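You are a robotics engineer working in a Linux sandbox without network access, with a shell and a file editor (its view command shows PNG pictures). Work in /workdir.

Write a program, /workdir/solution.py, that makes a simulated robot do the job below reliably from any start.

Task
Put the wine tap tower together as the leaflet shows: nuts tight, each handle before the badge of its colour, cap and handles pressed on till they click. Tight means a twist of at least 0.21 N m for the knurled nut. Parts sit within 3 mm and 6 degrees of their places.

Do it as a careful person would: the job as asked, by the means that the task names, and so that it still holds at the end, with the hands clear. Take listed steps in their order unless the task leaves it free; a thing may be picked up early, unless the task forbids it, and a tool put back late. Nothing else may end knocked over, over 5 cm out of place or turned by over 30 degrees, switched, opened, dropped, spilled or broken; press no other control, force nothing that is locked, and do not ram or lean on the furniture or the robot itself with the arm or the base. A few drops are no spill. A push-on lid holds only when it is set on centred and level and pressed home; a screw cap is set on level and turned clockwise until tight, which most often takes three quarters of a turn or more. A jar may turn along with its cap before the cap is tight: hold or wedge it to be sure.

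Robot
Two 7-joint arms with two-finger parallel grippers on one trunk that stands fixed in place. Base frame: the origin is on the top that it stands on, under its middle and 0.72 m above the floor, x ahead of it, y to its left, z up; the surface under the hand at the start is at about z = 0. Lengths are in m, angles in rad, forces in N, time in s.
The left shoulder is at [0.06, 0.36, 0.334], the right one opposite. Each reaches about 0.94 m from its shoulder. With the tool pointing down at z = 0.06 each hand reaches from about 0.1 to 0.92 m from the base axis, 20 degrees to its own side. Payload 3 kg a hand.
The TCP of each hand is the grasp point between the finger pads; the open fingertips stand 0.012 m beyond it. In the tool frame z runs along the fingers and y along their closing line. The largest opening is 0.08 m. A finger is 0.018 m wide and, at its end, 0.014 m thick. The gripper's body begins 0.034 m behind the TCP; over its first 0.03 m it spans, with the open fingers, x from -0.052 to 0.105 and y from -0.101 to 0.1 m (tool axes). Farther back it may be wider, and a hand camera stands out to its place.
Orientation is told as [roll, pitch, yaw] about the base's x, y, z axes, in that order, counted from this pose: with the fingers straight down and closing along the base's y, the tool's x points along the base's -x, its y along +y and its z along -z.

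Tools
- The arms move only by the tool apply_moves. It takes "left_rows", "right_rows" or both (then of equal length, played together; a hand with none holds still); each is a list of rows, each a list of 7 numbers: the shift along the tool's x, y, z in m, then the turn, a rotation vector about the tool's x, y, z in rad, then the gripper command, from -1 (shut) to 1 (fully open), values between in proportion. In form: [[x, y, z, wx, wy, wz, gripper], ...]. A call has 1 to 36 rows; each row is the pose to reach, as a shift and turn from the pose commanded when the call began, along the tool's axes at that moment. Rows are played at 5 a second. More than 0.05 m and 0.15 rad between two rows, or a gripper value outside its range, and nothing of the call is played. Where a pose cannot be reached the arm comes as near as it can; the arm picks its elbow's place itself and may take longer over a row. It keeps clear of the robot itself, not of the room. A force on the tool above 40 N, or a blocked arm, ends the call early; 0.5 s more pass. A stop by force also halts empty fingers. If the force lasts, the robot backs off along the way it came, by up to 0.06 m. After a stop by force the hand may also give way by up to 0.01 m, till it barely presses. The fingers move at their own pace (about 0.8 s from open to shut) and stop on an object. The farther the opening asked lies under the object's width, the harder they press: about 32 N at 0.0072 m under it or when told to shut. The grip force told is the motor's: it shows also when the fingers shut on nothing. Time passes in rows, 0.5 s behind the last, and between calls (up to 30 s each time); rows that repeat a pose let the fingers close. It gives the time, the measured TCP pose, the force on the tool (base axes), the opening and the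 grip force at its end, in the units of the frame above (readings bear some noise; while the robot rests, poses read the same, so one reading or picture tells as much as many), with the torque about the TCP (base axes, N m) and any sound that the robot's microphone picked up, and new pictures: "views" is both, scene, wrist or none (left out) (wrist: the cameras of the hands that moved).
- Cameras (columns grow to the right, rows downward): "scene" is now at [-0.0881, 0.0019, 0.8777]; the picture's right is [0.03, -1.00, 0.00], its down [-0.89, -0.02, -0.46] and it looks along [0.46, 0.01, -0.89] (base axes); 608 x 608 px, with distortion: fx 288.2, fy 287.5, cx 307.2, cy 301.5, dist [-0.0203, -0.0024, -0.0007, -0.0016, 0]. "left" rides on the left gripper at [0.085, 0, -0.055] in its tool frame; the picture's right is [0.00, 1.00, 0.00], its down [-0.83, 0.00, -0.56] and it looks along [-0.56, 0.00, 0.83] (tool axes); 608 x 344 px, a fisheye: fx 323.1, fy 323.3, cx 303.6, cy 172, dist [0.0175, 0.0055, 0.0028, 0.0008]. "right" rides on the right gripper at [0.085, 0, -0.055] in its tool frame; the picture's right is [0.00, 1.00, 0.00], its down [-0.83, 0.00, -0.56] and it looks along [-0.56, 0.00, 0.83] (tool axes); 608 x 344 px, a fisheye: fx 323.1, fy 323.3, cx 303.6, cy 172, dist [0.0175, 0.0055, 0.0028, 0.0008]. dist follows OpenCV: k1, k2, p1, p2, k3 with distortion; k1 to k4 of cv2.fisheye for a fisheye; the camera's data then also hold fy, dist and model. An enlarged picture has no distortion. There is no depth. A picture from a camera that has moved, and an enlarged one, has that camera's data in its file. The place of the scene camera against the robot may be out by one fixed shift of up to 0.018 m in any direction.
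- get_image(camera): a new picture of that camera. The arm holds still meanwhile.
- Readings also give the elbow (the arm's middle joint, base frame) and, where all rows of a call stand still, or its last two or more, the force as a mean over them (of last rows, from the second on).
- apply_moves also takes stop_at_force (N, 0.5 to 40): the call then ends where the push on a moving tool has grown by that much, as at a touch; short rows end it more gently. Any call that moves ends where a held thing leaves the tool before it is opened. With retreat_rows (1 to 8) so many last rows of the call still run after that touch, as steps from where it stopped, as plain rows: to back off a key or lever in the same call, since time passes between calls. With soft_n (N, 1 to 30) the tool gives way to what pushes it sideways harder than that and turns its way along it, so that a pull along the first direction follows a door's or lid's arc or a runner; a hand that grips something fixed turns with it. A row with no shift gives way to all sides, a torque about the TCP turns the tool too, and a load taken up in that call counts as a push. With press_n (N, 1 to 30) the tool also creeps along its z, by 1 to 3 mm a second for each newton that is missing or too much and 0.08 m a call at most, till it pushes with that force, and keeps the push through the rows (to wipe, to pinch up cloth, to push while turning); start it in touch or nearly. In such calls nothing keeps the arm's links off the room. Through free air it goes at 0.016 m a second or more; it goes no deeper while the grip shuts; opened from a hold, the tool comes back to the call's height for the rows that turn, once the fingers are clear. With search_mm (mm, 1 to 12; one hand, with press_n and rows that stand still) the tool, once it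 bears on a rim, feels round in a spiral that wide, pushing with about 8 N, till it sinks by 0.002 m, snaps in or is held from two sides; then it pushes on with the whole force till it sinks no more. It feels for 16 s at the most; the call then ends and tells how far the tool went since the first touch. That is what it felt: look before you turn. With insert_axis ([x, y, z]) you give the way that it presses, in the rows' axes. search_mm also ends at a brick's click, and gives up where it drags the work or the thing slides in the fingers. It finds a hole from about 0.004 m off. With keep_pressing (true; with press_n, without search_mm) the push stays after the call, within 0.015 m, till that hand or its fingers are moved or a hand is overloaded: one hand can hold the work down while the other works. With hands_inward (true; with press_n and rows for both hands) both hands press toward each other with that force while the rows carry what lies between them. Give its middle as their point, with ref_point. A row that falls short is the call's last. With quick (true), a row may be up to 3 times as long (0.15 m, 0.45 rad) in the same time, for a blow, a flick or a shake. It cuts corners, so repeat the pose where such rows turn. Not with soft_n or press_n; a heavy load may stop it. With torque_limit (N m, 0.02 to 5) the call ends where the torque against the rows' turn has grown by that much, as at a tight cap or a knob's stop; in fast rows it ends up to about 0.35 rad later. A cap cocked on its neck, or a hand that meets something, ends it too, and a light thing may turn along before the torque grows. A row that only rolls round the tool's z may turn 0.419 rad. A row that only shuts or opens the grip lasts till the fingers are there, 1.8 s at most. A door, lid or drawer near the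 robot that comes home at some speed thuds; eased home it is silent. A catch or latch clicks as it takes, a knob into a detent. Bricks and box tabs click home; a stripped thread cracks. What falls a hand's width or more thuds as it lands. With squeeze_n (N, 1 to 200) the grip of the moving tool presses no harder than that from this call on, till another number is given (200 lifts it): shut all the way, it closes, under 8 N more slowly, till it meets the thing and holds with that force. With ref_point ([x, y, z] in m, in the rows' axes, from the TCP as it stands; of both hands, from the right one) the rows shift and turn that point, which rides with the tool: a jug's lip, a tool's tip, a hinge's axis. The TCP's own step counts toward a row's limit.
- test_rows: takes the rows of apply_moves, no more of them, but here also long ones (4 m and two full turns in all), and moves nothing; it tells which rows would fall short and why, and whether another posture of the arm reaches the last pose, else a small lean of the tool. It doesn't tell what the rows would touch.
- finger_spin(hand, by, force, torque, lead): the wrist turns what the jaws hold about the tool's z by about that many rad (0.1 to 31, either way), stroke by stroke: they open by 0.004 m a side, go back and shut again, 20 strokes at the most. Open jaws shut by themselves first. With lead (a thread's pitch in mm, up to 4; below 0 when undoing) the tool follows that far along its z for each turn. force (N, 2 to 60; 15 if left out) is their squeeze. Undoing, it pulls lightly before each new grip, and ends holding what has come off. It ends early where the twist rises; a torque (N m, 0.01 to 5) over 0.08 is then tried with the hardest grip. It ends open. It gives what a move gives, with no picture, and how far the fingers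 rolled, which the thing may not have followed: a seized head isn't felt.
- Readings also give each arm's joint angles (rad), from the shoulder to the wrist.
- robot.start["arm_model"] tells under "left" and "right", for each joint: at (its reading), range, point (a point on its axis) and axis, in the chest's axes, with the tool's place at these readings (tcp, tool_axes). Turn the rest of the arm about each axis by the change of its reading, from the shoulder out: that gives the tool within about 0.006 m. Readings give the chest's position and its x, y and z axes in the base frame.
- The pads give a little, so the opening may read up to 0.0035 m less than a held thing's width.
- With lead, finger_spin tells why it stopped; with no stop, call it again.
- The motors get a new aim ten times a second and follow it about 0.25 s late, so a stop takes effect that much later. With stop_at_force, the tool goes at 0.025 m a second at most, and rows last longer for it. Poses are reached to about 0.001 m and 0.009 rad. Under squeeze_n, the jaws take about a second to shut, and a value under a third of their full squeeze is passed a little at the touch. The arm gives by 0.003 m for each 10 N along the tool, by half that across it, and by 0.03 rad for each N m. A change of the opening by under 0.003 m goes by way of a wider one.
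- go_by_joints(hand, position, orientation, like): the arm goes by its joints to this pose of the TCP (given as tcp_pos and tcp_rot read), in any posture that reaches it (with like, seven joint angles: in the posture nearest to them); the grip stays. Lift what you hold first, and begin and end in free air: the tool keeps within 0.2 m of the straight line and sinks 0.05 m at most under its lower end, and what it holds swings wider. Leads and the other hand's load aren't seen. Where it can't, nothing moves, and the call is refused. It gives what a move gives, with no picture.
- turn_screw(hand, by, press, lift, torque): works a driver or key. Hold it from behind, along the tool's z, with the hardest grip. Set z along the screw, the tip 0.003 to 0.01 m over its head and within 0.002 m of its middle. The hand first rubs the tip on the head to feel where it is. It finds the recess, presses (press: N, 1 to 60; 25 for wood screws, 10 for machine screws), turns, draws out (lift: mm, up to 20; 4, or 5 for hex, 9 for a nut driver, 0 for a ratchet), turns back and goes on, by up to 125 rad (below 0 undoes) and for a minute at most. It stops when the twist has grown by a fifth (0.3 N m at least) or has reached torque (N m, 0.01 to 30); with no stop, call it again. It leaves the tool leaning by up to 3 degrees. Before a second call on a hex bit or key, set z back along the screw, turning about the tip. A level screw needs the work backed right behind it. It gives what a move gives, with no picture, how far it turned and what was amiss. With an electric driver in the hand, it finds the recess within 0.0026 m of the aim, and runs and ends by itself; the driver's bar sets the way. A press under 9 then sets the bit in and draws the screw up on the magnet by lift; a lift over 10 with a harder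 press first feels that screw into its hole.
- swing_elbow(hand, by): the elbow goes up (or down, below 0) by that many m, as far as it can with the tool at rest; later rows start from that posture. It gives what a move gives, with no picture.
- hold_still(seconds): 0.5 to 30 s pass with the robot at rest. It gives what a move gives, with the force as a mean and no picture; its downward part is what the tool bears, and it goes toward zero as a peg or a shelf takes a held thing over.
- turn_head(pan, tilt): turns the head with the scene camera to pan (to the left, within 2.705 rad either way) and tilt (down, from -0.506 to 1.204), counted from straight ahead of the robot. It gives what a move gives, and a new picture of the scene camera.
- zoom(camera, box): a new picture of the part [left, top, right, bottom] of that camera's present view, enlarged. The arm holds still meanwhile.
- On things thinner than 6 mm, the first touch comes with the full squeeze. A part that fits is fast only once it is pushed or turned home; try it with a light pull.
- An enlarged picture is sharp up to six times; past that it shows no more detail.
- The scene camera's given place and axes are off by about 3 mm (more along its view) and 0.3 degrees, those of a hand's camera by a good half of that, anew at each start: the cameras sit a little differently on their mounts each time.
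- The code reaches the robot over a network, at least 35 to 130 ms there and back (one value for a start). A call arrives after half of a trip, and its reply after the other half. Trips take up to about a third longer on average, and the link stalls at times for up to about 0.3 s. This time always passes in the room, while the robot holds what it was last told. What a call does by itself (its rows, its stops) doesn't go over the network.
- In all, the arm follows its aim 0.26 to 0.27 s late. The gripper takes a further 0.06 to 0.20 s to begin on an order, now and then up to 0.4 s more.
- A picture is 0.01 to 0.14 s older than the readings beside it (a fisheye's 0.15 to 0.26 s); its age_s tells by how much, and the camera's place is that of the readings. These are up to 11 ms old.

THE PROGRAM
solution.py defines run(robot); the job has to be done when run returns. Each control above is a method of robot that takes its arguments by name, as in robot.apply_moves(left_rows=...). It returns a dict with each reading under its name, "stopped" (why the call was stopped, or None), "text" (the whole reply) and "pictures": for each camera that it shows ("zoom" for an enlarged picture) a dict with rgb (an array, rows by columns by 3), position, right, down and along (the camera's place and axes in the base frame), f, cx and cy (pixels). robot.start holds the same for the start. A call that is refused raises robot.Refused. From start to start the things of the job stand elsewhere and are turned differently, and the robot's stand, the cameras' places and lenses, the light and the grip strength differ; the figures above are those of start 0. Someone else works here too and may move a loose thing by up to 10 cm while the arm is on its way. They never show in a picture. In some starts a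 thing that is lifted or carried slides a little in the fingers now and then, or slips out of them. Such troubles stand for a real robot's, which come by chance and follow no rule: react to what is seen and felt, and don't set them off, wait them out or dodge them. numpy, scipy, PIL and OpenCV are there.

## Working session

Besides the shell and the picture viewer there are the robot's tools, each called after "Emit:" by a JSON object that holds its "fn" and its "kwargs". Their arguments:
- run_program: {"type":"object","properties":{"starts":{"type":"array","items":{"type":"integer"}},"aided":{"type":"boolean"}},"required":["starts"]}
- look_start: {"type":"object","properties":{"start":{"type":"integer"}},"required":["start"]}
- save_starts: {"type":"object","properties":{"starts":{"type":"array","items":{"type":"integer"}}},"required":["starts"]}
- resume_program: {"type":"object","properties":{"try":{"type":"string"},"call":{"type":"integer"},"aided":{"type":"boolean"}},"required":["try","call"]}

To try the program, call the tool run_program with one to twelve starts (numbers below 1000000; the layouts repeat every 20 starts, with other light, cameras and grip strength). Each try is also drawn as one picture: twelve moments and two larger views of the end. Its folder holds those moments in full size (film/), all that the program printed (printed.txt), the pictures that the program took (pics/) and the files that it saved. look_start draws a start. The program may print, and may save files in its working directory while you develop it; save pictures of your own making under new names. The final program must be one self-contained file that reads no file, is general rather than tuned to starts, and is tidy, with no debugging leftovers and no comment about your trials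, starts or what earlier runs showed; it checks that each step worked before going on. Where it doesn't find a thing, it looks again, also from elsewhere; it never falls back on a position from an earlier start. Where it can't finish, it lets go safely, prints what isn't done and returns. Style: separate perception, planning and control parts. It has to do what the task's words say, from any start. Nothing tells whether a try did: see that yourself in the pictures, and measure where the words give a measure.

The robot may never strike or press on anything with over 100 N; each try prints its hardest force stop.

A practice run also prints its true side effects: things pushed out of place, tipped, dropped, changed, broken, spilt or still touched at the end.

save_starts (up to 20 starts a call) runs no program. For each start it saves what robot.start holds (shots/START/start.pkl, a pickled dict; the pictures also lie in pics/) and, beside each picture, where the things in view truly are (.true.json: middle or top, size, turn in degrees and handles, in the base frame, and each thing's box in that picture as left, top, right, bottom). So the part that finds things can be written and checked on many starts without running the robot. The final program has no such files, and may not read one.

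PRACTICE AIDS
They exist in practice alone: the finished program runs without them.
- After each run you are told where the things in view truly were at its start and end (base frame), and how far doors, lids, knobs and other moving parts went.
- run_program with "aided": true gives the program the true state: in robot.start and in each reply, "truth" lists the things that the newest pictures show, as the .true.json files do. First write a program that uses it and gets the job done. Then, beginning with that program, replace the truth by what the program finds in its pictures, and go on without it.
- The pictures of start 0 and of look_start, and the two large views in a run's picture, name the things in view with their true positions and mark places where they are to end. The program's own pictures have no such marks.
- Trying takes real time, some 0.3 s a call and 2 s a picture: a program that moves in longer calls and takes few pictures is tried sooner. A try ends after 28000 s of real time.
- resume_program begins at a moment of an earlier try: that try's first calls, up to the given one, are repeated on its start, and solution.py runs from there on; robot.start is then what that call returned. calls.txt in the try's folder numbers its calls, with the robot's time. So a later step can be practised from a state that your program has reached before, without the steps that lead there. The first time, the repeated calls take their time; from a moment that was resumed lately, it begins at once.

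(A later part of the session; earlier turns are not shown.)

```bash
                if all(leg_room(a, b, margin) is not None for a, b in zip(way, way[1:])):
                    return way
            return None

        least_ease = min(0.0, self.ease(start) - 0.003)
        if room(goal) <= 0:
            return None
        for margin in (0.018, 0.010, 0.004):
            for height in np.arange(min(start[2], goal[2], 0.45), 0.48, 0.03):
                up = climb(start, height, margin)
                down = up and climb(goal, height, margin)
                if down and leg_room(up[-1], down[-1], margin) is not None:
                    way = up + down[::-1]
                    return [(b, float(np.clip(1.6 * min(room(pose) for pose in [a, *between(a, b, 0.01, 0.1)]), 0.012, 0.044)))
                            for a, b in zip(way, way[1:]) if np.abs(b - a).max() > 1e-6] or [(goal, 0.012)]
        return None


ASIDE = [np.zeros(5)] + [np.array([*(distance * heading), 0, pitch]) for distance, pitch in ((0.035, 0), (0.07, 0), (0.07, 0.3))
                         for heading in headings(8, math.pi / 2)]


@dataclass
class Seat:
    """Where a part belongs: the place of its foot, and the middle of the rim or tip that it meets first."""
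    kind: Kind
    foot: np.ndarray
    mouth: np.ndarray

    def way_in(self):
        """Places of the part's foot: waiting over the mouth, just past the mouth, and home."""
        return self.mouth + 0.010 * UP, self.mouth - (self.kind.bore + 0.003) * UP, self.foot


@dataclass
class Transfer:
    """How one hand takes a part and puts it in its seat."""
    hand: str
    part: Body
    grasp: np.ndarray
    above: np.ndarray
    cost: float
    seat_yaw: float = 0.0


def opening_for(kind):
    return kind.grip_width + (0.007 if kind is WASHER else 0.011)


def grasp_pose(part, yaw, pitch):
    """The pads go round the part's grip, but their tips stay above what it rests on."""
    pose = np.array([*part.at(part.kind.grip_height), yaw, pitch])
    pose[:3] -= 0.002 * tool_axes(pose)[:, 2]
    tips = pose[2] - 0.012 * math.cos(pitch) - 0.009 * abs(math.sin(pitch))
    pose[2] += max(0.0, lowest(part) + 0.001 - tips)
    return pose


def grasps(part, hand, reach, obstacles):
    """The ways for this hand to take the part."""
    opening, top = opening_for(part.kind), part.place(part.kind.shape.skin)[:, 2].max()
    square = math.atan2(part.axis[1], part.axis[0])
    yaws = reach.yaws() if part.tilt < 0.1 or part.tilt > 3.0 else square + (math.pi * np.arange(-2, 3)[:, None] + span(0.3, 0.1)).ravel()
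    for yaw, pitch in grid(yaws, np.arange(-4, 8) / 10):
        pose = grasp_pose(part, yaw, pitch)
        above = shifted(pose, max(0.036, top + 0.026 - pose[2]) * UP)
        load = to_hand(part, pose[:3], tool_axes(pose))
        lean, skew = math.atan2(load.axis[0], -load.axis[2]), abs(load.axis[1])
        ease = min(reach.ease(pose), reach.ease(above))
        if ease < 0 or skew > 0.16 or abs(lean) > 1.25:
            continue
        room = reach.clearance(pose, opening, obstacles)
        if room > 0.0008:
            room = min(room, *(reach.clearance(step, opening, obstacles) for step in between(pose, above, 0.012)))
        if room > 0.0008:
            cost = (abs(lean - 0.15) + 0.3 * abs(pitch) + 0.15 * abs(yaw) + 4 * skew + 250 * max(0.0, 0.004 - room)
                    + 40 * max(0.0, 0.010 - room) + 30 * max(0.0, 0.015 - ease))
            yield Transfer(hand, part, pose, above, cost)


def seat_yaws(load, seat, reach, obstacles, near):
    """The yaws with which the hand can put its load in the seat and let go, the best first."""
    options = []
    for yaw in [near, *reach.yaws()]:
        poses = [upright_pose(load, foot, yaw) for foot in seat.way_in()]
        ease = min(reach.ease(pose) for pose in poses)
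        if ease > 0:
            room = min(reach.clearance(pose, opening_for(seat.kind), obstacles) for pose in poses)
            if room > 0.0008:
                options.append((0.1 * abs(yaw - near) + 0.1 * abs(yaw) + 100 * max(0.0, 0.008 - room) + 30 * max(0.0, 0.015 - ease), yaw))
    return [yaw for _, yaw in sorted(options)]


def stroke_range(pose, opening, reach, obstacles):
    """The widest sweep of yaws, from high to low, through which the upright hand is free to turn there."""
    best, run = (0.0, 0.0), []
    for yaw in np.mean(reach.roll_range) + span(3.6, 0.1):
        trial = np.array([*pose[:3], yaw, 0.0])
        free = reach.ease(trial) > 0.015 and reach.clearance(trial, opening, obstacles) > 0.004
        run = (run + [yaw])[-25:] if free else []
        if run and (round(run[-1] - run[0], 2), -abs(np.mean(run) - np.mean(reach.roll_range) / 2)) > (round(best[0] - best[1], 2), -abs(np.mean(best) - np.mean(reach.roll_range) / 2)):
            best = (run[-1], run[0])
    if best[0] - best[1] < 0.5:
        raise Trouble("there is no room to turn the nut")
    return best


def vantages(target, reach, obstacles, mount):
    """Poses, each well apart from those before, from which the hand's camera looks down on the target."""
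    eyes = []
    for distance, height in ((0.05, 0.41), (0.12, 0.41), (0.2, 0.38)):
        for heading in headings(8, math.pi / 2)[[2, 6, 0, 4, 1, 7, 3, 5]]:
            eye = target * [1, 1, 0] + distance * heading + height * UP
            pose = np.array([0, 0, 0, 0, 0.47 + math.atan2(eye[0] - target[0], height)])
            pose[:3] = eye - tool_axes(pose) @ mount
            sight = np.linspace(eye, target + 0.25 * (eye - target), 30)
            if (all(np.linalg.norm(eye - other) > 0.06 for other in eyes) and reach.ease(pose) > 0.005
                    and reach.clearance(pose, 0.08, obstacles) > 0.02 and obstacles.query(sight)[0].min() > 0.012):
                eyes.append(eye)
                yield pose


E
cat > src/e_ctrl.py <<'E'
# ======================================================================================
# Control
# ======================================================================================

class Link:
    """Calls the robot, and keeps its latest readings and what it has heard."""

    def __init__(self, robot):
        self.robot, self.readings, self.sounds = robot, dict(robot.start), []

    def call(self, name, **arguments):
        try:
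            reply = getattr(self.robot, name)(**arguments)
        except self.robot.Refused as refusal:
            raise Trouble(f"{name} was refused: {refusal}") from refusal
        self.readings.update(reply)
        self.sounds += [line for line in reply.get("text", "").splitlines() if line.startswith("heard")]
        return reply


class Arm:
    """One arm with its gripper. load is the part that it holds, in the tool's axes."""

    SHUT = 0.0

    def __init__(self, link, name):
        self.link, self.name = link, name
        start = link.robot.start
        self.reach = Reach(start["arm_model"][name], np.array(start["chest position"]))
        self.rest = np.array([0.40, math.copysign(0.48, self.reach.shoulder[1]), 0.68, 0.0, 0.0])
        self.opening, self.load, self.last_yaw = self.width, None, 0.0

    def reading(self, what):
        return self.link.readings[f"{self.name}_{what}"]

    @property
    def position(self):
        return np.array(self.reading("tcp_pos"))

    @property
    def axes(self):
        return Rotation.from_euler("xyz", self.reading("tcp_rot")).as_matrix() @ np.diag([-1.0, 1.0, -1.0])

    @property
    def pose(self):
        axes = self.axes
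        yaw = self.last_yaw + math.remainder(math.atan2(-axes[0, 1], axes[1, 1]) - self.last_yaw, 2 * math.pi)
        return np.array([*self.position, yaw, math.atan2(axes[2, 0], -axes[2, 2])])

    @property
    def width(self):
        return self.reading("width")

    @property
    def carried(self):
        return from_hand(self.load, self.position, self.axes)

    def rows(self, poses):
        position, axes, last, rows = self.position, self.axes, np.zeros(3), []
        for pose in poses:
            vector = Rotation.from_matrix(axes.T @ tool_axes(pose)).as_rotvec()
            same_turns = vector + 2 * math.pi * np.arange(-2, 3)[:, None] * unit(vector + 1e-12)
            last = same_turns[np.linalg.norm(same_turns - last, axis=1).argmin()]
            rows.append([*map(float, (pose[:3] - position) @ axes), *map(float, last), self.grip_command()])
        return rows

    def grip_command(self):
        return float(np.clip(self.opening / 0.04 - 1, -1, 1))

    def play(self, rows, **options):
        """One call. Returns why it was stopped, if it was."""
        reply = self.link.call("apply_moves", **{f"{self.name}_rows": rows}, views="none", **options)
        self.last_yaw = self.pose[3]
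        if self.load is not None and self.width < self.load.kind.grip_width / 2:
            name, self.load = self.load.kind.name, None
            raise Trouble(f"the {name} slipped out of the fingers")
        return reply["stopped"]

    def hold(self, count=1, **options):
        return self.play([[0.0] * 6 + [self.grip_command()]] * count, **options)

    def set_fingers(self, opening, **options):
        if opening != self.opening or options:
            self.opening = opening
            self.hold(**options)

    def follow(self, route):
        """Goes through free air along a route, halting at its corners."""
        poses, last = [], self.pose
        for goal, step in route:
            poses += between(last, goal, step) + [goal] * (2 if step > 0.03 else 1)
            last = goal
        while poses:
            turned = np.cumsum(np.linalg.norm(np.diff([self.pose, *poses], axis=0)[:, 3:], axis=1))
            count = min(36, int(np.searchsorted(turned, 2.8)))
            chunk, poses = poses[:count], poses[count:]
            stopped = self.play(self.rows(chunk))
            miss = self.pose - chunk[-1]
            if stopped or np.linalg.norm(miss[:3]) > 0.006 or np.linalg.norm(miss[3:]) > 0.04:
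                raise Trouble(f"the {self.name} arm did not get through: {stopped or 'out of reach'}")

    def settle(self, pose, tolerance=0.0005):
        """Comes to a nearby pose as exactly as the joints allow."""
        for _ in range(5):
            miss = self.pose - pose
            if math.hypot(*miss[:2]) < tolerance and abs(miss[2]) < 2 * tolerance and np.abs(miss[3:]).max() < 0.012:
                return
            self.follow([(pose, 0.012)])

    def feel(self, goals, step=0.003, force=3.0):
        """Creeps through the poses until the tool meets something. Returns whether it did."""
        poses = [pose for a, b in zip([self.pose, *goals], goals) for pose in between(a, b, step)]
        return any(self.play(self.rows(poses[first:first + 36]), stop_at_force=force) for first in range(0, len(poses), 36))

    def press(self, force, **options):
        self.hold(4, press_n=force, insert_axis=[float(part) for part in -UP @ self.axes], **options)

    def can_follow(self, goals):
        poses = [pose for a, b in zip([self.pose, *goals], goals) for pose in between(a, b, 1.0, 0.8)]
        reply = self.link.robot.test_rows(**{f"{self.name}_rows": self.rows(poses[:36])})
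        return "would fall short" not in reply["text"]

    def roll(self, angle, step, torque):
        """Turns the upright tool clockwise, following a thread. Returns how far, and whether the twist rose by the torque."""
        start = self.pose[3]
        angles = np.linspace(0, angle, math.ceil(angle / step) + 1)[1:]
        rows = [[0.0, 0.0, THREAD_LEAD * turned / (2 * math.pi), 0.0, 0.0, turned, self.grip_command()] for turned in map(float, angles)]
        stopped = self.play(rows, torque_limit=torque)
        return start - self.pose[3], "torque" in (stopped or "")


E
cat > src/f_job.py <<'E'
# ======================================================================================
# The job
# ======================================================================================

class Job:
    ATTEMPTS = 6
    TIGHT = 0.32        # N m, half as much again as is asked

    def __init__(self, robot):
        self.link = Link(robot)
        self.arms = {name: Arm(self.link, name) for name in ("left", "right")}
        self.cameras = Cameras(self.link, self.arms)
        self.world = World([arm.reach.shoulder for arm in self.arms.values()])
        self.tower, self.active = None, None
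        self.levers = {}        # by the number of the tap
        self.hints = []         # places where something was lost

    # ---------------------------------------------------------------- getting about

    def go(self, arm, pose):
        opening = max(arm.opening, arm.width)
        route = arm.reach.route(arm.pose, pose, opening, self.world.obstacles(), arm.load)
        if route is None:
            raise Trouble(f"there is no free way for the {arm.name} hand")
        arm.follow(route)

    def rest(self, arm):
        if np.abs(arm.pose - arm.rest).max() > 0.02:
            self.go(arm, arm.rest)

    def use(self, hand):
        """That hand's arm, with the other one out of its way."""
        for arm in self.arms.values():
            if arm.name != hand:
                self.rest(arm)
        self.active = self.arms[hand]
        return self.active

    def nearest_hand(self, place):
        return min(self.arms, key=lambda hand: level_gap(self.arms[hand].reach.shoulder, place))

    def look(self, arm, target, radius):
        arm.hold(2)
        return self.cameras.view(arm.name, target, radius)

    # ---------------------------------------------------------------- getting to know the room

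    def find_tower(self):
        for pan in (0.0, 0.5, -0.5):
            self.cameras.turn_head(pan, 1.1)
            for ahead, aside in ((0.4, 0.0), (0.4, 0.2), (0.4, -0.2), (0.6, 0.0)):
                tower = find_tower(self.cameras.view("scene", turn(pan * UP) @ [ahead, aside, TAP_HEIGHT], 0.27))
                if tower:
                    return tower
        raise Trouble("the tower is not to be seen")

    def calibrate_on(self, tap):
        """Looks at a tap from several sides with the nearer hand. Corrects that hand's camera, and returns the tap."""
        arm = self.use(self.nearest_hand(tap.foot))
        side = math.copysign(1, arm.reach.shoulder[1])
        arm.follow([(np.array([*(tap.foot + 0.22 * UP), 0.0, 0.45]), 0.044), (np.array([*(tap.foot + 0.14 * UP), 0.0, 0.45]), 0.03)])
        views = [self.look(arm, tap.foot, 0.045)]
        rims = sweep(views[0], tap, 0.6)
        if not rims:
            raise Trouble(f"the {arm.name} hand's camera does not find the tap")
        tap = rims[0]
        for yaw, pitch, height in ((0.0, 0.6, 0.075), (0.0, 0.1, 0.06), (0.8, 0.0, 0.075), (-1.2, 0.25, 0.08), (-2.5, 0.0, 0.075)):
            arm.follow([(np.array([*(tap.foot + height * UP), yaw * side, pitch]), 0.03)])
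            views.append(self.look(arm, tap.foot, 0.02))
        self.cameras.errors[arm.name], tap = calibrate(views, tap, [0.002] * 3 + [0.003] * 3, [0.02, 0.02, 0.0004])
        arm.follow([(np.array([*(tap.foot + 0.2 * UP), 0.0, 0.3]), 0.044), (arm.rest, 0.044)])
        return tap

    def measure_rim(self, rim):
        arm = self.use(self.nearest_hand(rim.foot))
        for height, yaw in ((0.09, 0.0), (0.13, 0.5)):
            self.go(arm, np.array([*(rim.foot + height * UP), yaw, 0.4]))
            view = self.look(arm, rim.foot, rim.kind.shape.radius + 0.015)
            start = best_shift(rim, [view], grid(span(0.008, 0.0005), span(0.008, 0.0005), [0]), 0.0005)
            fit = refine(start, [view], [0.002, 0.002, FIXED, FIXED, FIXED, FIXED])
            if fit.score > 0.6:
                return fit
        raise Trouble(f"a {rim.kind.name} is not where the others say")

    def measure_tower(self):
        for arm in self.arms.values():
            arm.follow([(shifted(arm.pose, max(0.0, 0.45 - arm.pose[2]) * UP), 0.044), (arm.rest, 0.044)])
        rough = self.find_tower()
        first, last = self.calibrate_on(rough.taps[0]), self.calibrate_on(rough.taps[-1])
        taps = [replace(first, foot=foot) for foot in np.linspace(first.foot, last.foot, 4)]
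        tower = replace(rough, taps=taps)
        middle = (first.foot + last.foot) / 2 + tower.axes @ [COLUMN_SETBACK, 0, COLUMN_HEIGHT - TAP_HEIGHT]
        tower.column = replace(rough.column, foot=middle)
        self.world.add_tower(tower)
        tower.taps[1:3] = [self.measure_rim(tap) for tap in taps[1:3]]
        tower.column = self.measure_rim(tower.column)
        self.tower = tower

    def overview(self, kinds, fallen):
        """Where the head's camera sees what may be parts of these kinds, the likeliest first."""
        for arm in self.arms.values():
            self.rest(arm)
        spots = grid([-0.1], [0.34, -0.34, 0.0], [0]) if not fallen else grid([-0.2, 0.05], [0.17, -0.17, 0.5, -0.5], [0])
        found = []
        for spot in self.tower.column.foot * [1, 1, 0] + spots @ self.tower.axes.T:
            found += candidates(self.cameras.view("scene", spot, 0.2), kinds, fallen, 0.55)
        return apart(found)

    def survey(self, spot, fallen=()):
        """Looks at the parts round a spot from two places. fallen: the kinds that may also lie on their sides."""
        arm = self.use(self.nearest_hand(spot))
        arm.set_fingers(0.08 if arm.position[2] > 0.33 else arm.opening)
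        spot, views = spot * [1, 1, 0] + 0.02 * UP, []
        for pose in vantages(spot, arm.reach, self.world.obstacles(), self.cameras.lenses[arm.name][1]):
            route = arm.reach.route(arm.pose, pose, arm.width, self.world.obstacles())
            if route and arm.can_follow([goal for goal, _ in route]):
                arm.follow(route)
                views.append(self.look(arm, spot, 0.17))
            if len(views) == 2:
                break
        else:
            return

        def covered(part):
            return all(view.shows(view.pixel(part.middle), 1.3 * part.kind.shape.radius * view.scale(part.middle)) for view in views)

        found = find_parts(views, [kind for kind in KINDS if kind not in fallen], False) + find_parts(views, fallen, True)
        self.world.loose = apart([part for part in found if covered(part)] + [part for part in self.world.loose if not covered(part)])

    def take_stock(self):
        sightings = [body.middle for body in self.overview(KINDS, False) if body.score > 0.72]
        while sightings:
            group = [place for place in sightings if level_gap(place, sightings[0]) < 0.25]
            spot = (np.min(group, axis=0) + np.max(group, axis=0)) / 2
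            self.survey(spot)
            sightings = [place for place in sightings[1:] if level_gap(place, spot) > 0.125]
        self.world.add_holders(self.tower)

    def loose(self, kind):
        return [part for part in self.world.loose if part.kind is kind]

    def search(self, kind):
        """Looks for a part of this kind: where one was lost, and then all over the table."""
        def spots():
            while self.hints:
                yield self.hints.pop()
            yield from (body.middle for body in self.overview([kind], True)[:5])
            yield from self.tower.column.foot + grid([-0.15, -0.3], [0.1, -0.1, 0.32, -0.32], [0]) @ self.tower.axes.T

        for spot in spots():
            self.survey(spot, [kind])
            if self.loose(kind):
                return
        raise Trouble(f"no {kind.name} is to be found")

    # ---------------------------------------------------------------- moving one part

    def choose(self, seat):
        """The best way to bring some part of the right kind to the seat."""
        options = []
        for part in self.loose(seat.kind):
            obstacles = self.world.obstacles(without=part)
            for hand, arm in self.arms.items():
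                extra = 0.3 * (arm is not self.active) + 0.3 * level_gap(part.middle, arm.reach.shoulder) + level_gap(part.middle, seat.foot)
                options += [replace(option, cost=option.cost + extra) for option in grasps(part, hand, arm.reach, obstacles)]
        for option in sorted(options, key=lambda option: option.cost)[:40]:
            arm, obstacles = self.arms[option.hand], self.world.obstacles(without=option.part)
            load = to_hand(option.part, option.grasp[:3], tool_axes(option.grasp))
            for yaw in seat_yaws(load, seat, arm.reach, obstacles, option.grasp[3])[:2]:
                waiting, _, home = (upright_pose(load, foot, yaw) for foot in seat.way_in())
                there = arm.reach.route(arm.pose, option.above, opening_for(seat.kind), self.world.obstacles())
                onward = there and arm.reach.route(option.above, waiting, seat.kind.grip_width, obstacles, load)
                if onward and self.use(arm.name).can_follow([*(goal for goal, _ in there), option.grasp, option.above,
                                                             *(goal for goal, _ in onward), home]):
                    return replace(option, seat_yaw=yaw)
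        raise Trouble(f"no hand can bring a {seat.kind.name} to its place")

    def pick(self, plan):
        arm, part, kind = self.use(plan.hand), plan.part, plan.part.kind
        arm.set_fingers(opening_for(kind))
        self.go(arm, plan.above)
        seen = find_again(part, self.look(arm, part.middle, 0.012 + math.hypot(kind.shape.radius, 0.4 * kind.shape.height)))
        self.world.loose.remove(part)
        if seen is None or np.linalg.norm(seen.middle - part.middle) > 0.003 or seen.axis @ part.axis < 0.985:
            self.hints.append(part.middle)
            raise Trouble(f"the {kind.name} is no longer where it was")
        self.hints.append(seen.middle)
        grasp = grasp_pose(seen, *plan.grasp[3:])
        above = shifted(grasp, plan.above[:3] - plan.grasp[:3])
        arm.settle(above)
        if arm.feel([grasp], step=0.005):
            if arm.position[2] > grasp[2] + 0.0025:
                arm.follow([(above, 0.012)])
                raise Trouble(f"the fingers met something on their way round the {kind.name}")
            grasp[2] = arm.position[2] + 0.001
        arm.settle(grasp)
        load = to_hand(seen, arm.position, arm.axes)
        arm.set_fingers(Arm.SHUT, squeeze_n=200)
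        if abs(arm.width - kind.grip_width) > 0.003:
            arm.set_fingers(opening_for(kind))
            arm.follow([(above, 0.012)])
            raise Trouble(f"the fingers did not close on the {kind.name}")
        centring = load.at(kind.grip_height) * [0, -1, 0]
        arm.load = replace(load, foot=load.at(kind.grip_height) + centring - kind.grip_height * unit(load.axis * [1, 0, 1]),
                           axis=unit(load.axis * [1, 0, 1]))
        if arm.feel([above], step=0.005, force=15):
            raise Trouble(f"the {kind.name} is stuck")
        self.hints.pop()
        return arm

    def check_load(self, arm):
        """Sees how the part sits in the fingers now. Returns how far that moves its foot."""
        carried, shape = arm.carried, arm.load.kind.shape
        view = self.look(arm, carried.middle, 0.008 + math.hypot(shape.radius, 0.45 * shape.height))
        seen = find_in_hand(arm.carried, view, arm.position, arm.axes)
        if seen.score < 0.45:
            raise Trouble(f"the {seen.kind.name} sits badly in the fingers")
        before, arm.load = arm.load, to_hand(seen, arm.position, arm.axes)
        return np.linalg.norm(arm.load.foot - before.foot)

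    def insert(self, arm, seat, yaw):
        """Lowers the load into the seat. Returns whether it got home."""
        waiting, entered, home = seat.way_in()
        self.go(arm, upright_pose(arm.load, waiting + 0.008 * UP, yaw))
        for _ in range(3):
            slid = self.check_load(arm)
            arm.settle(upright_pose(arm.load, waiting, yaw))
            if slid < 0.002:
                break
        self.link.sounds.clear()
        beyond = upright_pose(arm.load, home - 0.005 * UP, yaw)
        arm.feel([upright_pose(arm.load, entered, yaw), beyond], step=0.0025)
        for reach in (3, 5):
            if arm.carried.foot[2] - home[2] < (0.005 if seat.kind.clicks else 0.002):
                return not seat.kind.clicks or self.click_home(arm)
            before = arm.position[2]
            arm.press(4, search_mm=reach)
            if before - arm.position[2] > 0.0015 and arm.carried.foot[2] - home[2] > 0.002:
                arm.feel([beyond], step=0.0025)
        return arm.carried.foot[2] - home[2] < 0.002 and (not seat.kind.clicks or self.click_home(arm))

    def clicked(self):
        return any("snap" in sound or "click" in sound for sound in self.link.sounds)

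    def click_home(self, arm):
        for force in (12, 20, 28):
            arm.press(force)
            if self.clicked():
                return True
        return False

    def let_go(self, arm, rise=0.05):
        kind, arm.load = arm.load.kind, None
        arm.set_fingers(opening_for(kind))
        arm.follow([(shifted(arm.pose, rise * UP), 0.012)])

    def inspect(self, arm, body):
        """The part on the tower as the hand's camera sees it, or None if it is not where body says."""
        shape = body.kind.shape
        view = self.look(arm, body.at((body.sunk + shape.height) / 2), 0.012 + math.hypot(shape.radius, 0.4 * shape.height))
        seen = find_mounted(body, view)
        return seen if seen.score > 0.5 and np.linalg.norm(seen.foot - body.foot) < 0.0025 else None

    def mount(self, seat, sunk=0.0):
        """Brings a part to its seat, trying again after mishaps. Returns it as it then sits."""
        body = Body(seat.kind, seat.foot, sunk=sunk)
        for _ in range(self.ATTEMPTS):
            try:
                while self.hints and self.loose(seat.kind):
                    self.survey(self.hints.pop(), [seat.kind])
                if not self.loose(seat.kind):
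                    self.search(seat.kind)
                plan = self.choose(seat)
                arm = self.pick(plan)
                if not any(self.try_insert(arm, seat, plan.seat_yaw) for _ in range(3)):
                    raise Trouble(f"the {seat.kind.name} does not go home")
                self.let_go(arm)
                seen = self.inspect(arm, body)
                if seen is None:
                    raise Trouble(f"the {seat.kind.name} is not in its place")
                self.world.mounted.append(seen)
                return seen
            except Trouble as trouble:
                print(f"  {trouble}")
                self.recover()
        raise Trouble(f"the {seat.kind.name} could not be put on")

    def try_insert(self, arm, seat, yaw):
        if self.insert(arm, seat, yaw):
            return True
        arm.feel([shifted(arm.pose, (seat.way_in()[0][2] + 0.008 - arm.carried.foot[2]) * UP)], step=0.005, force=15)
        return False

    def recover(self):
        raise SystemExit

    # ---------------------------------------------------------------- screwing

    def tighten(self, nut):
        """Screws a nut down in strokes with a light grip, then draws it tight with the full one."""
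        arm = self.active
        others, opening = self.world.obstacles(without=nut), opening_for(NUT)
        down = nut.moved(-THREAD_LENGTH * UP)
        first, last = stroke_range(down.tip, opening + 0.002, arm.reach, others)

        def grip(height, force):
            arm.set_fingers(opening)
            pose = np.array([*nut.foot[:2], height, first, 0.0])
            arm.follow([(pose, 0.012)])
            arm.settle(pose, 0.0007)
            arm.set_fingers(Arm.SHUT, squeeze_n=force)
            if abs(arm.width - NUT.grip_width) > 0.003:
                raise Trouble("the nut is not between the fingers")

        self.go(arm, np.array([*(nut.tip + 0.04 * UP), first, 0.0]))
        turned, proofs = 0.0, 0
        while turned < 40 and proofs < 2:
            height = max(nut.tip[2] - THREAD_LEAD * turned / (2 * math.pi), down.tip[2])
            if not proofs:
                grip(height, 10)
                angle, stiff = arm.roll(first - last, 0.2, 0.11)
                turned += angle
                if not stiff and turned < 23:
                    continue
            grip(height, 200)
            angle, stiff = arm.roll(0.6, 0.02, self.TIGHT + float(np.clip(arm.reading("wrist_torque")[2], 0, 0.08)))
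            turned += angle
            proofs = proofs + 1 if stiff else 0
        arm.set_fingers(opening)
        arm.follow([(shifted(arm.pose, 0.05 * UP), 0.012)])
        seen = self.inspect(arm, down)
        if proofs < 2 or seen is None:
            raise Trouble("the nut does not screw down tight")
        self.world.mounted[self.world.mounted.index(nut)] = seen

    # ---------------------------------------------------------------- the leaflet's steps

    def on_tap(self, kind, number):
        rim = self.tower.taps[number].foot
        return Seat(kind, rim + kind.seat * UP, rim if kind is LEVER else self.levers[number].tip)

    def fit_cap(self):
        rim = self.tower.column.foot
        self.mount(Seat(CAP, rim + CAP.seat * UP, rim), sunk=-CAP.seat)

    def fit_lever(self, number):
        self.levers[number] = self.mount(self.on_tap(LEVER, number), sunk=-LEVER.seat - 0.001)

    def fit_washer(self, number):
        self.mount(self.on_tap(WASHER, number))

    def fit_nut(self, number):
        seat = self.on_tap(NUT, number)
        nut = self.mount(seat)
        nut.foot, nut.axis = seat.foot, UP
        self.tighten(nut)

    def fit_handle(self, number):
        self.mount(self.on_tap(HANDLES[self.tower.colours[number]], number))

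    def steps(self):
        """Each step with its name and the number of its tap."""
        yield "the cap", None, self.fit_cap
        parts = (("lever", self.fit_lever), ("washer", self.fit_washer), ("nut", self.fit_nut))
        for fits, numbers in ((parts, (0,)), (parts, (1, 2, 3)), ((("handle", self.fit_handle),), (0, 1, 2, 3))):
            for name, fit in fits:
                for number in numbers:
                    yield f"the {name} of tap {number + 1}", number, lambda fit=fit, number=number: fit(number)

    def run(self):
        self.measure_tower()
        self.take_stock()
        for name, number, fit in self.steps():
            fit()
            print(f"done: {name}")
        for arm in self.arms.values():
            self.rest(arm)


def run(robot):
    Job(robot).run()
E
cat > dev/hook.py <<'E'


# ---- dev hook
import time as _time, pickle as _pickle, traceback as _tb
np.set_printoptions(precision=4, suppress=True, linewidth=200)
_S = dict(n=0, link=None, job=None, log=[])
def _p(*a):
    l=_S['link']; print(f"[{_S['n']:4d} {l.readings['clock'] if l else 0:6.1f}]", *a)
def _mm(v): return np.round(np.asarray(v)*1000,1).tolist()
def _truth(body):
    tr=_S['link'].readings.get('truth') or []
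    c=[t for t in tr if body.kind.name.split()[-1] in t['name']]
    if not c: return ''
    t=min(c,key=lambda t:np.linalg.norm(np.array(t['centre'])-body.middle))
    return f" | err {_mm(body.middle-t['centre'])} ttilt {t.get('tilt')}"
def _b(body): return 'None' if body is None else f"{body.kind.name} mid {_mm(body.middle)} tilt {math.degrees(body.tilt):.1f} sc {body.score:.2f}"+_truth(body)
def _draw(v,bodies,tag):
    im=v.rgb.copy()
    for b,col in zip(bodies,[(0,255,255)]*99 if tag in('survey',) else [(255,0,0),(0,255,255)]):
        if b is None: continue
        pts,n=v.outline(b)
        for u in v.pixel(pts): cv2.circle(im,tuple(int(round(x*8)) for x in u),8,col,-1,cv2.LINE_AA,3)
    cv2.imwrite(f"d{_S['n']:04d}_{tag}.jpg",im[...,::-1])
def _wrap(owner,name,after=None,before=None):
    f=getattr(owner,name) if not isinstance(owner,dict) else owner[name]
    def g(*a,**k):
        if before: before(*a,**k)
        t=_time.process_time(); r=f(*a,**k)
        if after: after(r,_time.process_time()-t,*a,**k)
        return r
    if isinstance(owner,dict): owner[name]=g
    else: setattr(owner,name,g)
def _call_after(r,dt,link,name,**k):
    _S['n']+=1;_S['link']=link
    for l in r.get('text','').splitlines():
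        if l.startswith('heard') or 'out of reach' in l or (l.startswith('stopped') and 'by as much' not in l and 'torque grew' not in l): _p('   >',l[:170])
_wrap(Link,'call',_call_after)
_tr=Arm.can_follow
def _cf(arm,goals):
    poses=[pose for a,b in zip([arm.pose,*goals],goals) for pose in between(a,b,1.0,0.8)]
    rb=arm.link.robot;f=rb.test_rows;out={}
    class R:
        def __getattr__(s,n): return getattr(rb,n)
        def test_rows(s,**k): out['r']=f(**k); return out['r']
    arm.link.robot=R()
    try: ok=_tr(arm,goals)
    finally: arm.link.robot=rb
    _S['n']+=1
    if not ok: _p('   test:',out['r']['text'][:200].replace('\n',' '),len(poses),np.round(goals[-1],3))
    return ok
Arm.can_follow=_cf
def _save(tag,*a):
    def flat(x):
        if isinstance(x,Body): return ('B',x.kind.name,x.foot,x.axis,x.sunk,x.score)
        if isinstance(x,View):
            arm=_S['job'].active
            return ('V',cv2.imencode('.png',x.rgb)[1],x.focus,x.centre,x.eye,x.axes,arm.position,arm.axes,arm.width)
        if isinstance(x,list): return [flat(y) for y in x]
        return x
    _pickle.dump([flat(x) for x in a]+[_S['link'].readings.get('truth')],open(f"k{_S['n']:04d}_{tag}.pkl",'wb'))
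G=globals()
_wrap(G,'calibrate',lambda r,dt,*a:_p('calib',_mm(r[0]),_mm(r[1].foot)))
_wrap(G,'find_again',lambda r,dt,b,v:(_p('  again',_b(r),'moved',r and _mm(r.middle-b.middle)),_draw(v,[b,r],'again'),_save('again',b,v,r)))
_wrap(G,'find_mounted',lambda r,dt,b,v:(_p('  mounted',_b(r),'dfoot',_mm(r.foot-b.foot),'dtip',_mm(r.tip-b.tip)),_draw(v,[b,r],'mounted'),_save('mounted',b,v,r)))
_wrap(G,'find_in_hand',lambda r,dt,b,v,p,ax:(_p('  inhand',_b(r),'dfoot',_mm(r.foot-b.foot),'dmid',_mm(r.middle-b.middle),'nominal',_truth(b),f'{dt:.1f}s'),_draw(v,[b,r],'inhand'),_save('inhand',b,v,r)))
def _fp(r,dt,views,kinds,fallen):
    if kinds: _draw(views[0],r,'survey'); _save('survey'+'F'*fallen,list(views),list(r))
_wrap(G,'find_parts',_fp)
def _sv(r,dt,job,spot,fallen=()):
    _p('survey',_mm(spot),f'{dt:.1f}s')
    for b in job.world.loose:
        if level_gap(b.middle,spot)<0.2: _p('     ',_b(b))
_wrap(Job,'survey',_sv)
_wrap(Job,'choose',lambda r,dt,job,seat:_p('choose',r.hand,r.part.kind.name,np.round(r.grasp,3),f'cost {r.cost:.2f} yaw {r.seat_yaw:.2f} {dt:.1f}s',np.round(job.arms[r.hand].reading('joint angles'),1)))
_wrap(Job,'measure_tower',lambda r,dt,job:_p('tower',[_mm(t.foot) for t in job.tower.taps],_mm(job.tower.column.foot),job.tower.colours))
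def _feel(r,dt,arm,goals,**k):
    if r or arm.load is not None and k.get('force',3)<5: _p('  feel',r,'tcp',_mm(arm.position),'foot',arm.load and _mm(arm.carried.foot),'F',arm.reading('contact_force'),'w',arm.width)
_wrap(Arm,'feel',_feel)
_wrap(Arm,'press',lambda r,dt,arm,f,**k:_p('  press',f,k,'foot',arm.load and _mm(arm.carried.foot),'F',arm.reading('contact_force')))
def _roll(r,dt,arm,a,s,t):
    _S['turned']=_S.get('turned',0)+r[0]
    if r[1] or s<0.1: _p(f"  roll {r[0]:.2f} {r[1]} lim {t:.2f} total {_S['turned']:.1f}",[(t['centre'][2],t['yaw']) for t in arm.link.readings.get('truth') or [] if 'nut' in t['name'] and level_gap(t['centre'],arm.position)<0.02])
_wrap(Arm,'roll',_roll)
_wrap(G,'stroke_range',lambda r,dt,*a:(_S.update(turned=0),_p('  strokes',np.round(r,2))))
_wrap(Job,'__init__',lambda r,dt,job,robot:_S.update(job=job,link=job.link))
_run=run
def run(robot):
    try: _run(robot)
    except SystemExit: pass
    except Exception: _tb.print_exc(); print(_tb.format_exc()[-1500:])
    _p('END cpu',round(_time.process_time()))
    print('\n'*3+('.'*100+'\n')*0)
E
cat > dev/build.sh <<'E'
#!/bin/bash
cd /workdir; cat src/[a-f]_*.py > solution.py; [ "$1" = final ] || cat dev/hook.py >> solution.py; python3 -m py_compile solution.py && wc -l solution.py
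E
bash dev/build.sh
```

```text
1563 solution.py
```

Emit:
{"fn": "run_program", "kwargs": {"starts": [0], "aided": true}}

```text
start 0: the program ran to its end; ended at 18 s after 5 calls; force stops 0; side effects: none; picture: runs/021_start0/film.png
truly, at the start (base frame, m): brass lever middle [0.344, 0.448, 0.038], turned -90.0 degrees; nylon washer middle [0.281, 0.437, 0.012], turned -94.0 degrees; brass lever middle [0.344, 0.396, 0.038], turned -90.0 degrees; nylon washer middle [0.284, 0.399, 0.012], turned -91.0 degrees; brass lever middle [0.344, 0.344, 0.038], turned -90.0 degrees; nylon washer middle [0.302, 0.331, 0.012], turned -107.0 degrees; brass lever middle [0.344, 0.292, 0.038], turned -90.0 degrees; nylon washer middle [0.264, 0.292, 0.02], turned -90.0 degrees; knurled nut middle [0.266, -0.184, 0.019], turned -88.0 degrees; green handle middle [0.324, -0.296, 0.048], turned -90.0 degrees; knurled nut middle [0.272, -0.242, 0.019], turned -94.0 degrees; yellow handle middle [0.324, -0.192, 0.048], turned -90.0 degrees; knurled nut middle [0.26, -0.293, 0.019], turned -84.0 degrees; pink handle middle [0.324, -0.348, 0.048], turned -90.0 degrees; knurled nut middle [0.272, -0.347, 0.019], turned -85.0 degrees; red handle middle [0.324, -0.244, 0.048], turned -90.0 degrees
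truly, at the end (base frame, m): brass lever middle [0.344, 0.448, 0.038], turned -90.0 degrees; nylon washer middle [0.281, 0.437, 0.012], turned -94.0 degrees; brass lever middle [0.344, 0.396, 0.038], turned -90.0 degrees; nylon washer middle [0.284, 0.399, 0.012], turned -91.0 degrees; brass lever middle [0.344, 0.344, 0.038], turned -90.0 degrees; nylon washer middle [0.302, 0.331, 0.012], turned -107.0 degrees; brass lever middle [0.344, 0.292, 0.038], turned -90.0 degrees; nylon washer middle [0.264, 0.292, 0.02], turned -90.0 degrees; knurled nut middle [0.266, -0.184, 0.019], turned -88.0 degrees; green handle middle [0.324, -0.296, 0.048], turned -90.0 degrees; knurled nut middle [0.272, -0.242, 0.019], turned -94.0 degrees; yellow handle middle [0.324, -0.192, 0.048], turned -90.0 degrees; knurled nut middle [0.26, -0.293, 0.019], turned -84.0 degrees; pink handle middle [0.324, -0.348, 0.048], turned -90.0 degrees; knurled nut middle [0.272, -0.347, 0.019], turned -85.0 degrees; red handle middle [0.324, -0.244, 0.048], turned -90.0 degrees
Traceback (most recent call last):
  File "solution.py", line 1559, in run
    try: _run(robot)
         ~~~~^^^^^^^
  File "solution.py", line 1471, in run
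    Job(robot).run()
    ~~~~~~~~~~~~~~^^
  File "solution.py", line 1461, in run
    self.measure_tower()
    ~~~~~~~~~~~~~~~~~~^^
  File "solution.py", line 1499, in g
    t=_time.process_time(); r=f(*a,**k)
                              ~^^^^^^^^
  File "solution.py", line 1179, in measure_tower
    first, last = self.calibrate_on(rough.taps[0]), self.calibrate_on(rough.taps[-1])
                  ~~~~~~~~~~~~~~~~~^^^^^^^^^^^^^^^
  File "solution.py", line 1151, in calibrate_on
    arm.follow([(np.array([*(tap.foot + 0.22 * UP), 0.0, 0.45]), 0.044), (np.array([*(tap.foot + 0.14 * UP), 0.0, 0.45]), 0.03)])
    ~~~~~~~~~~^^^^^^^^^^^^^^^^^^^^^^^^^^^^^^^^^^^^^^^^^^^^^^^^^^^^^^^^^^^^^^^^^^^^^^^^^^^^^^^^^^^^^^^^^^^^^^^^^^^^^^^^^^^^^^^^^^^
  File "solution.py", line 1059, in follow
    raise Trouble(f"the {self.name} arm did not get through: {stopped or 'out of reach'}")
<run_path>.Trouble: the left arm did not get through: out of reach
Traceback (most recent call last):
  File "solution.py", line 1559, in run
    try: _run(robot)
         ~~~~^^^^^^^
  File "solution.py", line 1471, in run
    Job(robot).run()
    ~~~~~~~~~~~~~~^^
  File "solution.py", line 1461, in run
    self.measure_tower()
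    ~~~~~~~~~~~~~~~~~~^^
  File "solution.py", line 1499, in g
    t=_time.process_time(); r=f(*a,**k)
                              ~^^^^^^^^
  File "solution.py", line 1179, in measure_tower
    first, last = self.calibrate_on(rough.taps[0]), self.calibrate_on(rough.taps[-1])
                  ~~~~~~~~~~~~~~~~~^^^^^^^^^^^^^^^
  File "solution.py", line 1151, in calibrate_on
    arm.follow([(np.array([*(tap.foot + 0.22 * UP), 0.0, 0.45]), 0.044), (np.array([*(tap.foot + 0.14 * UP), 0.0, 0.45]), 0.03)])
    ~~~~~~~~~~^^^^^^^^^^^^^^^^^^^^^^^^^^^^^^^^^^^^^^^^^^^^^^^^^^^^^^^^^^^^^^^^^^^^^^^^^^^^^^^^^^^^^^^^^^^^^^^^^^^^^^^^^^^^^^^^^^^
  File "solution.py", line 1059, in follow
    raise Trouble(f"the {self.name} arm did not get through: {stopped or 'out of reach'}")
<run_path>.Trouble: the left arm did not get through: out of reach

[   5   17.5] END cpu 6
```

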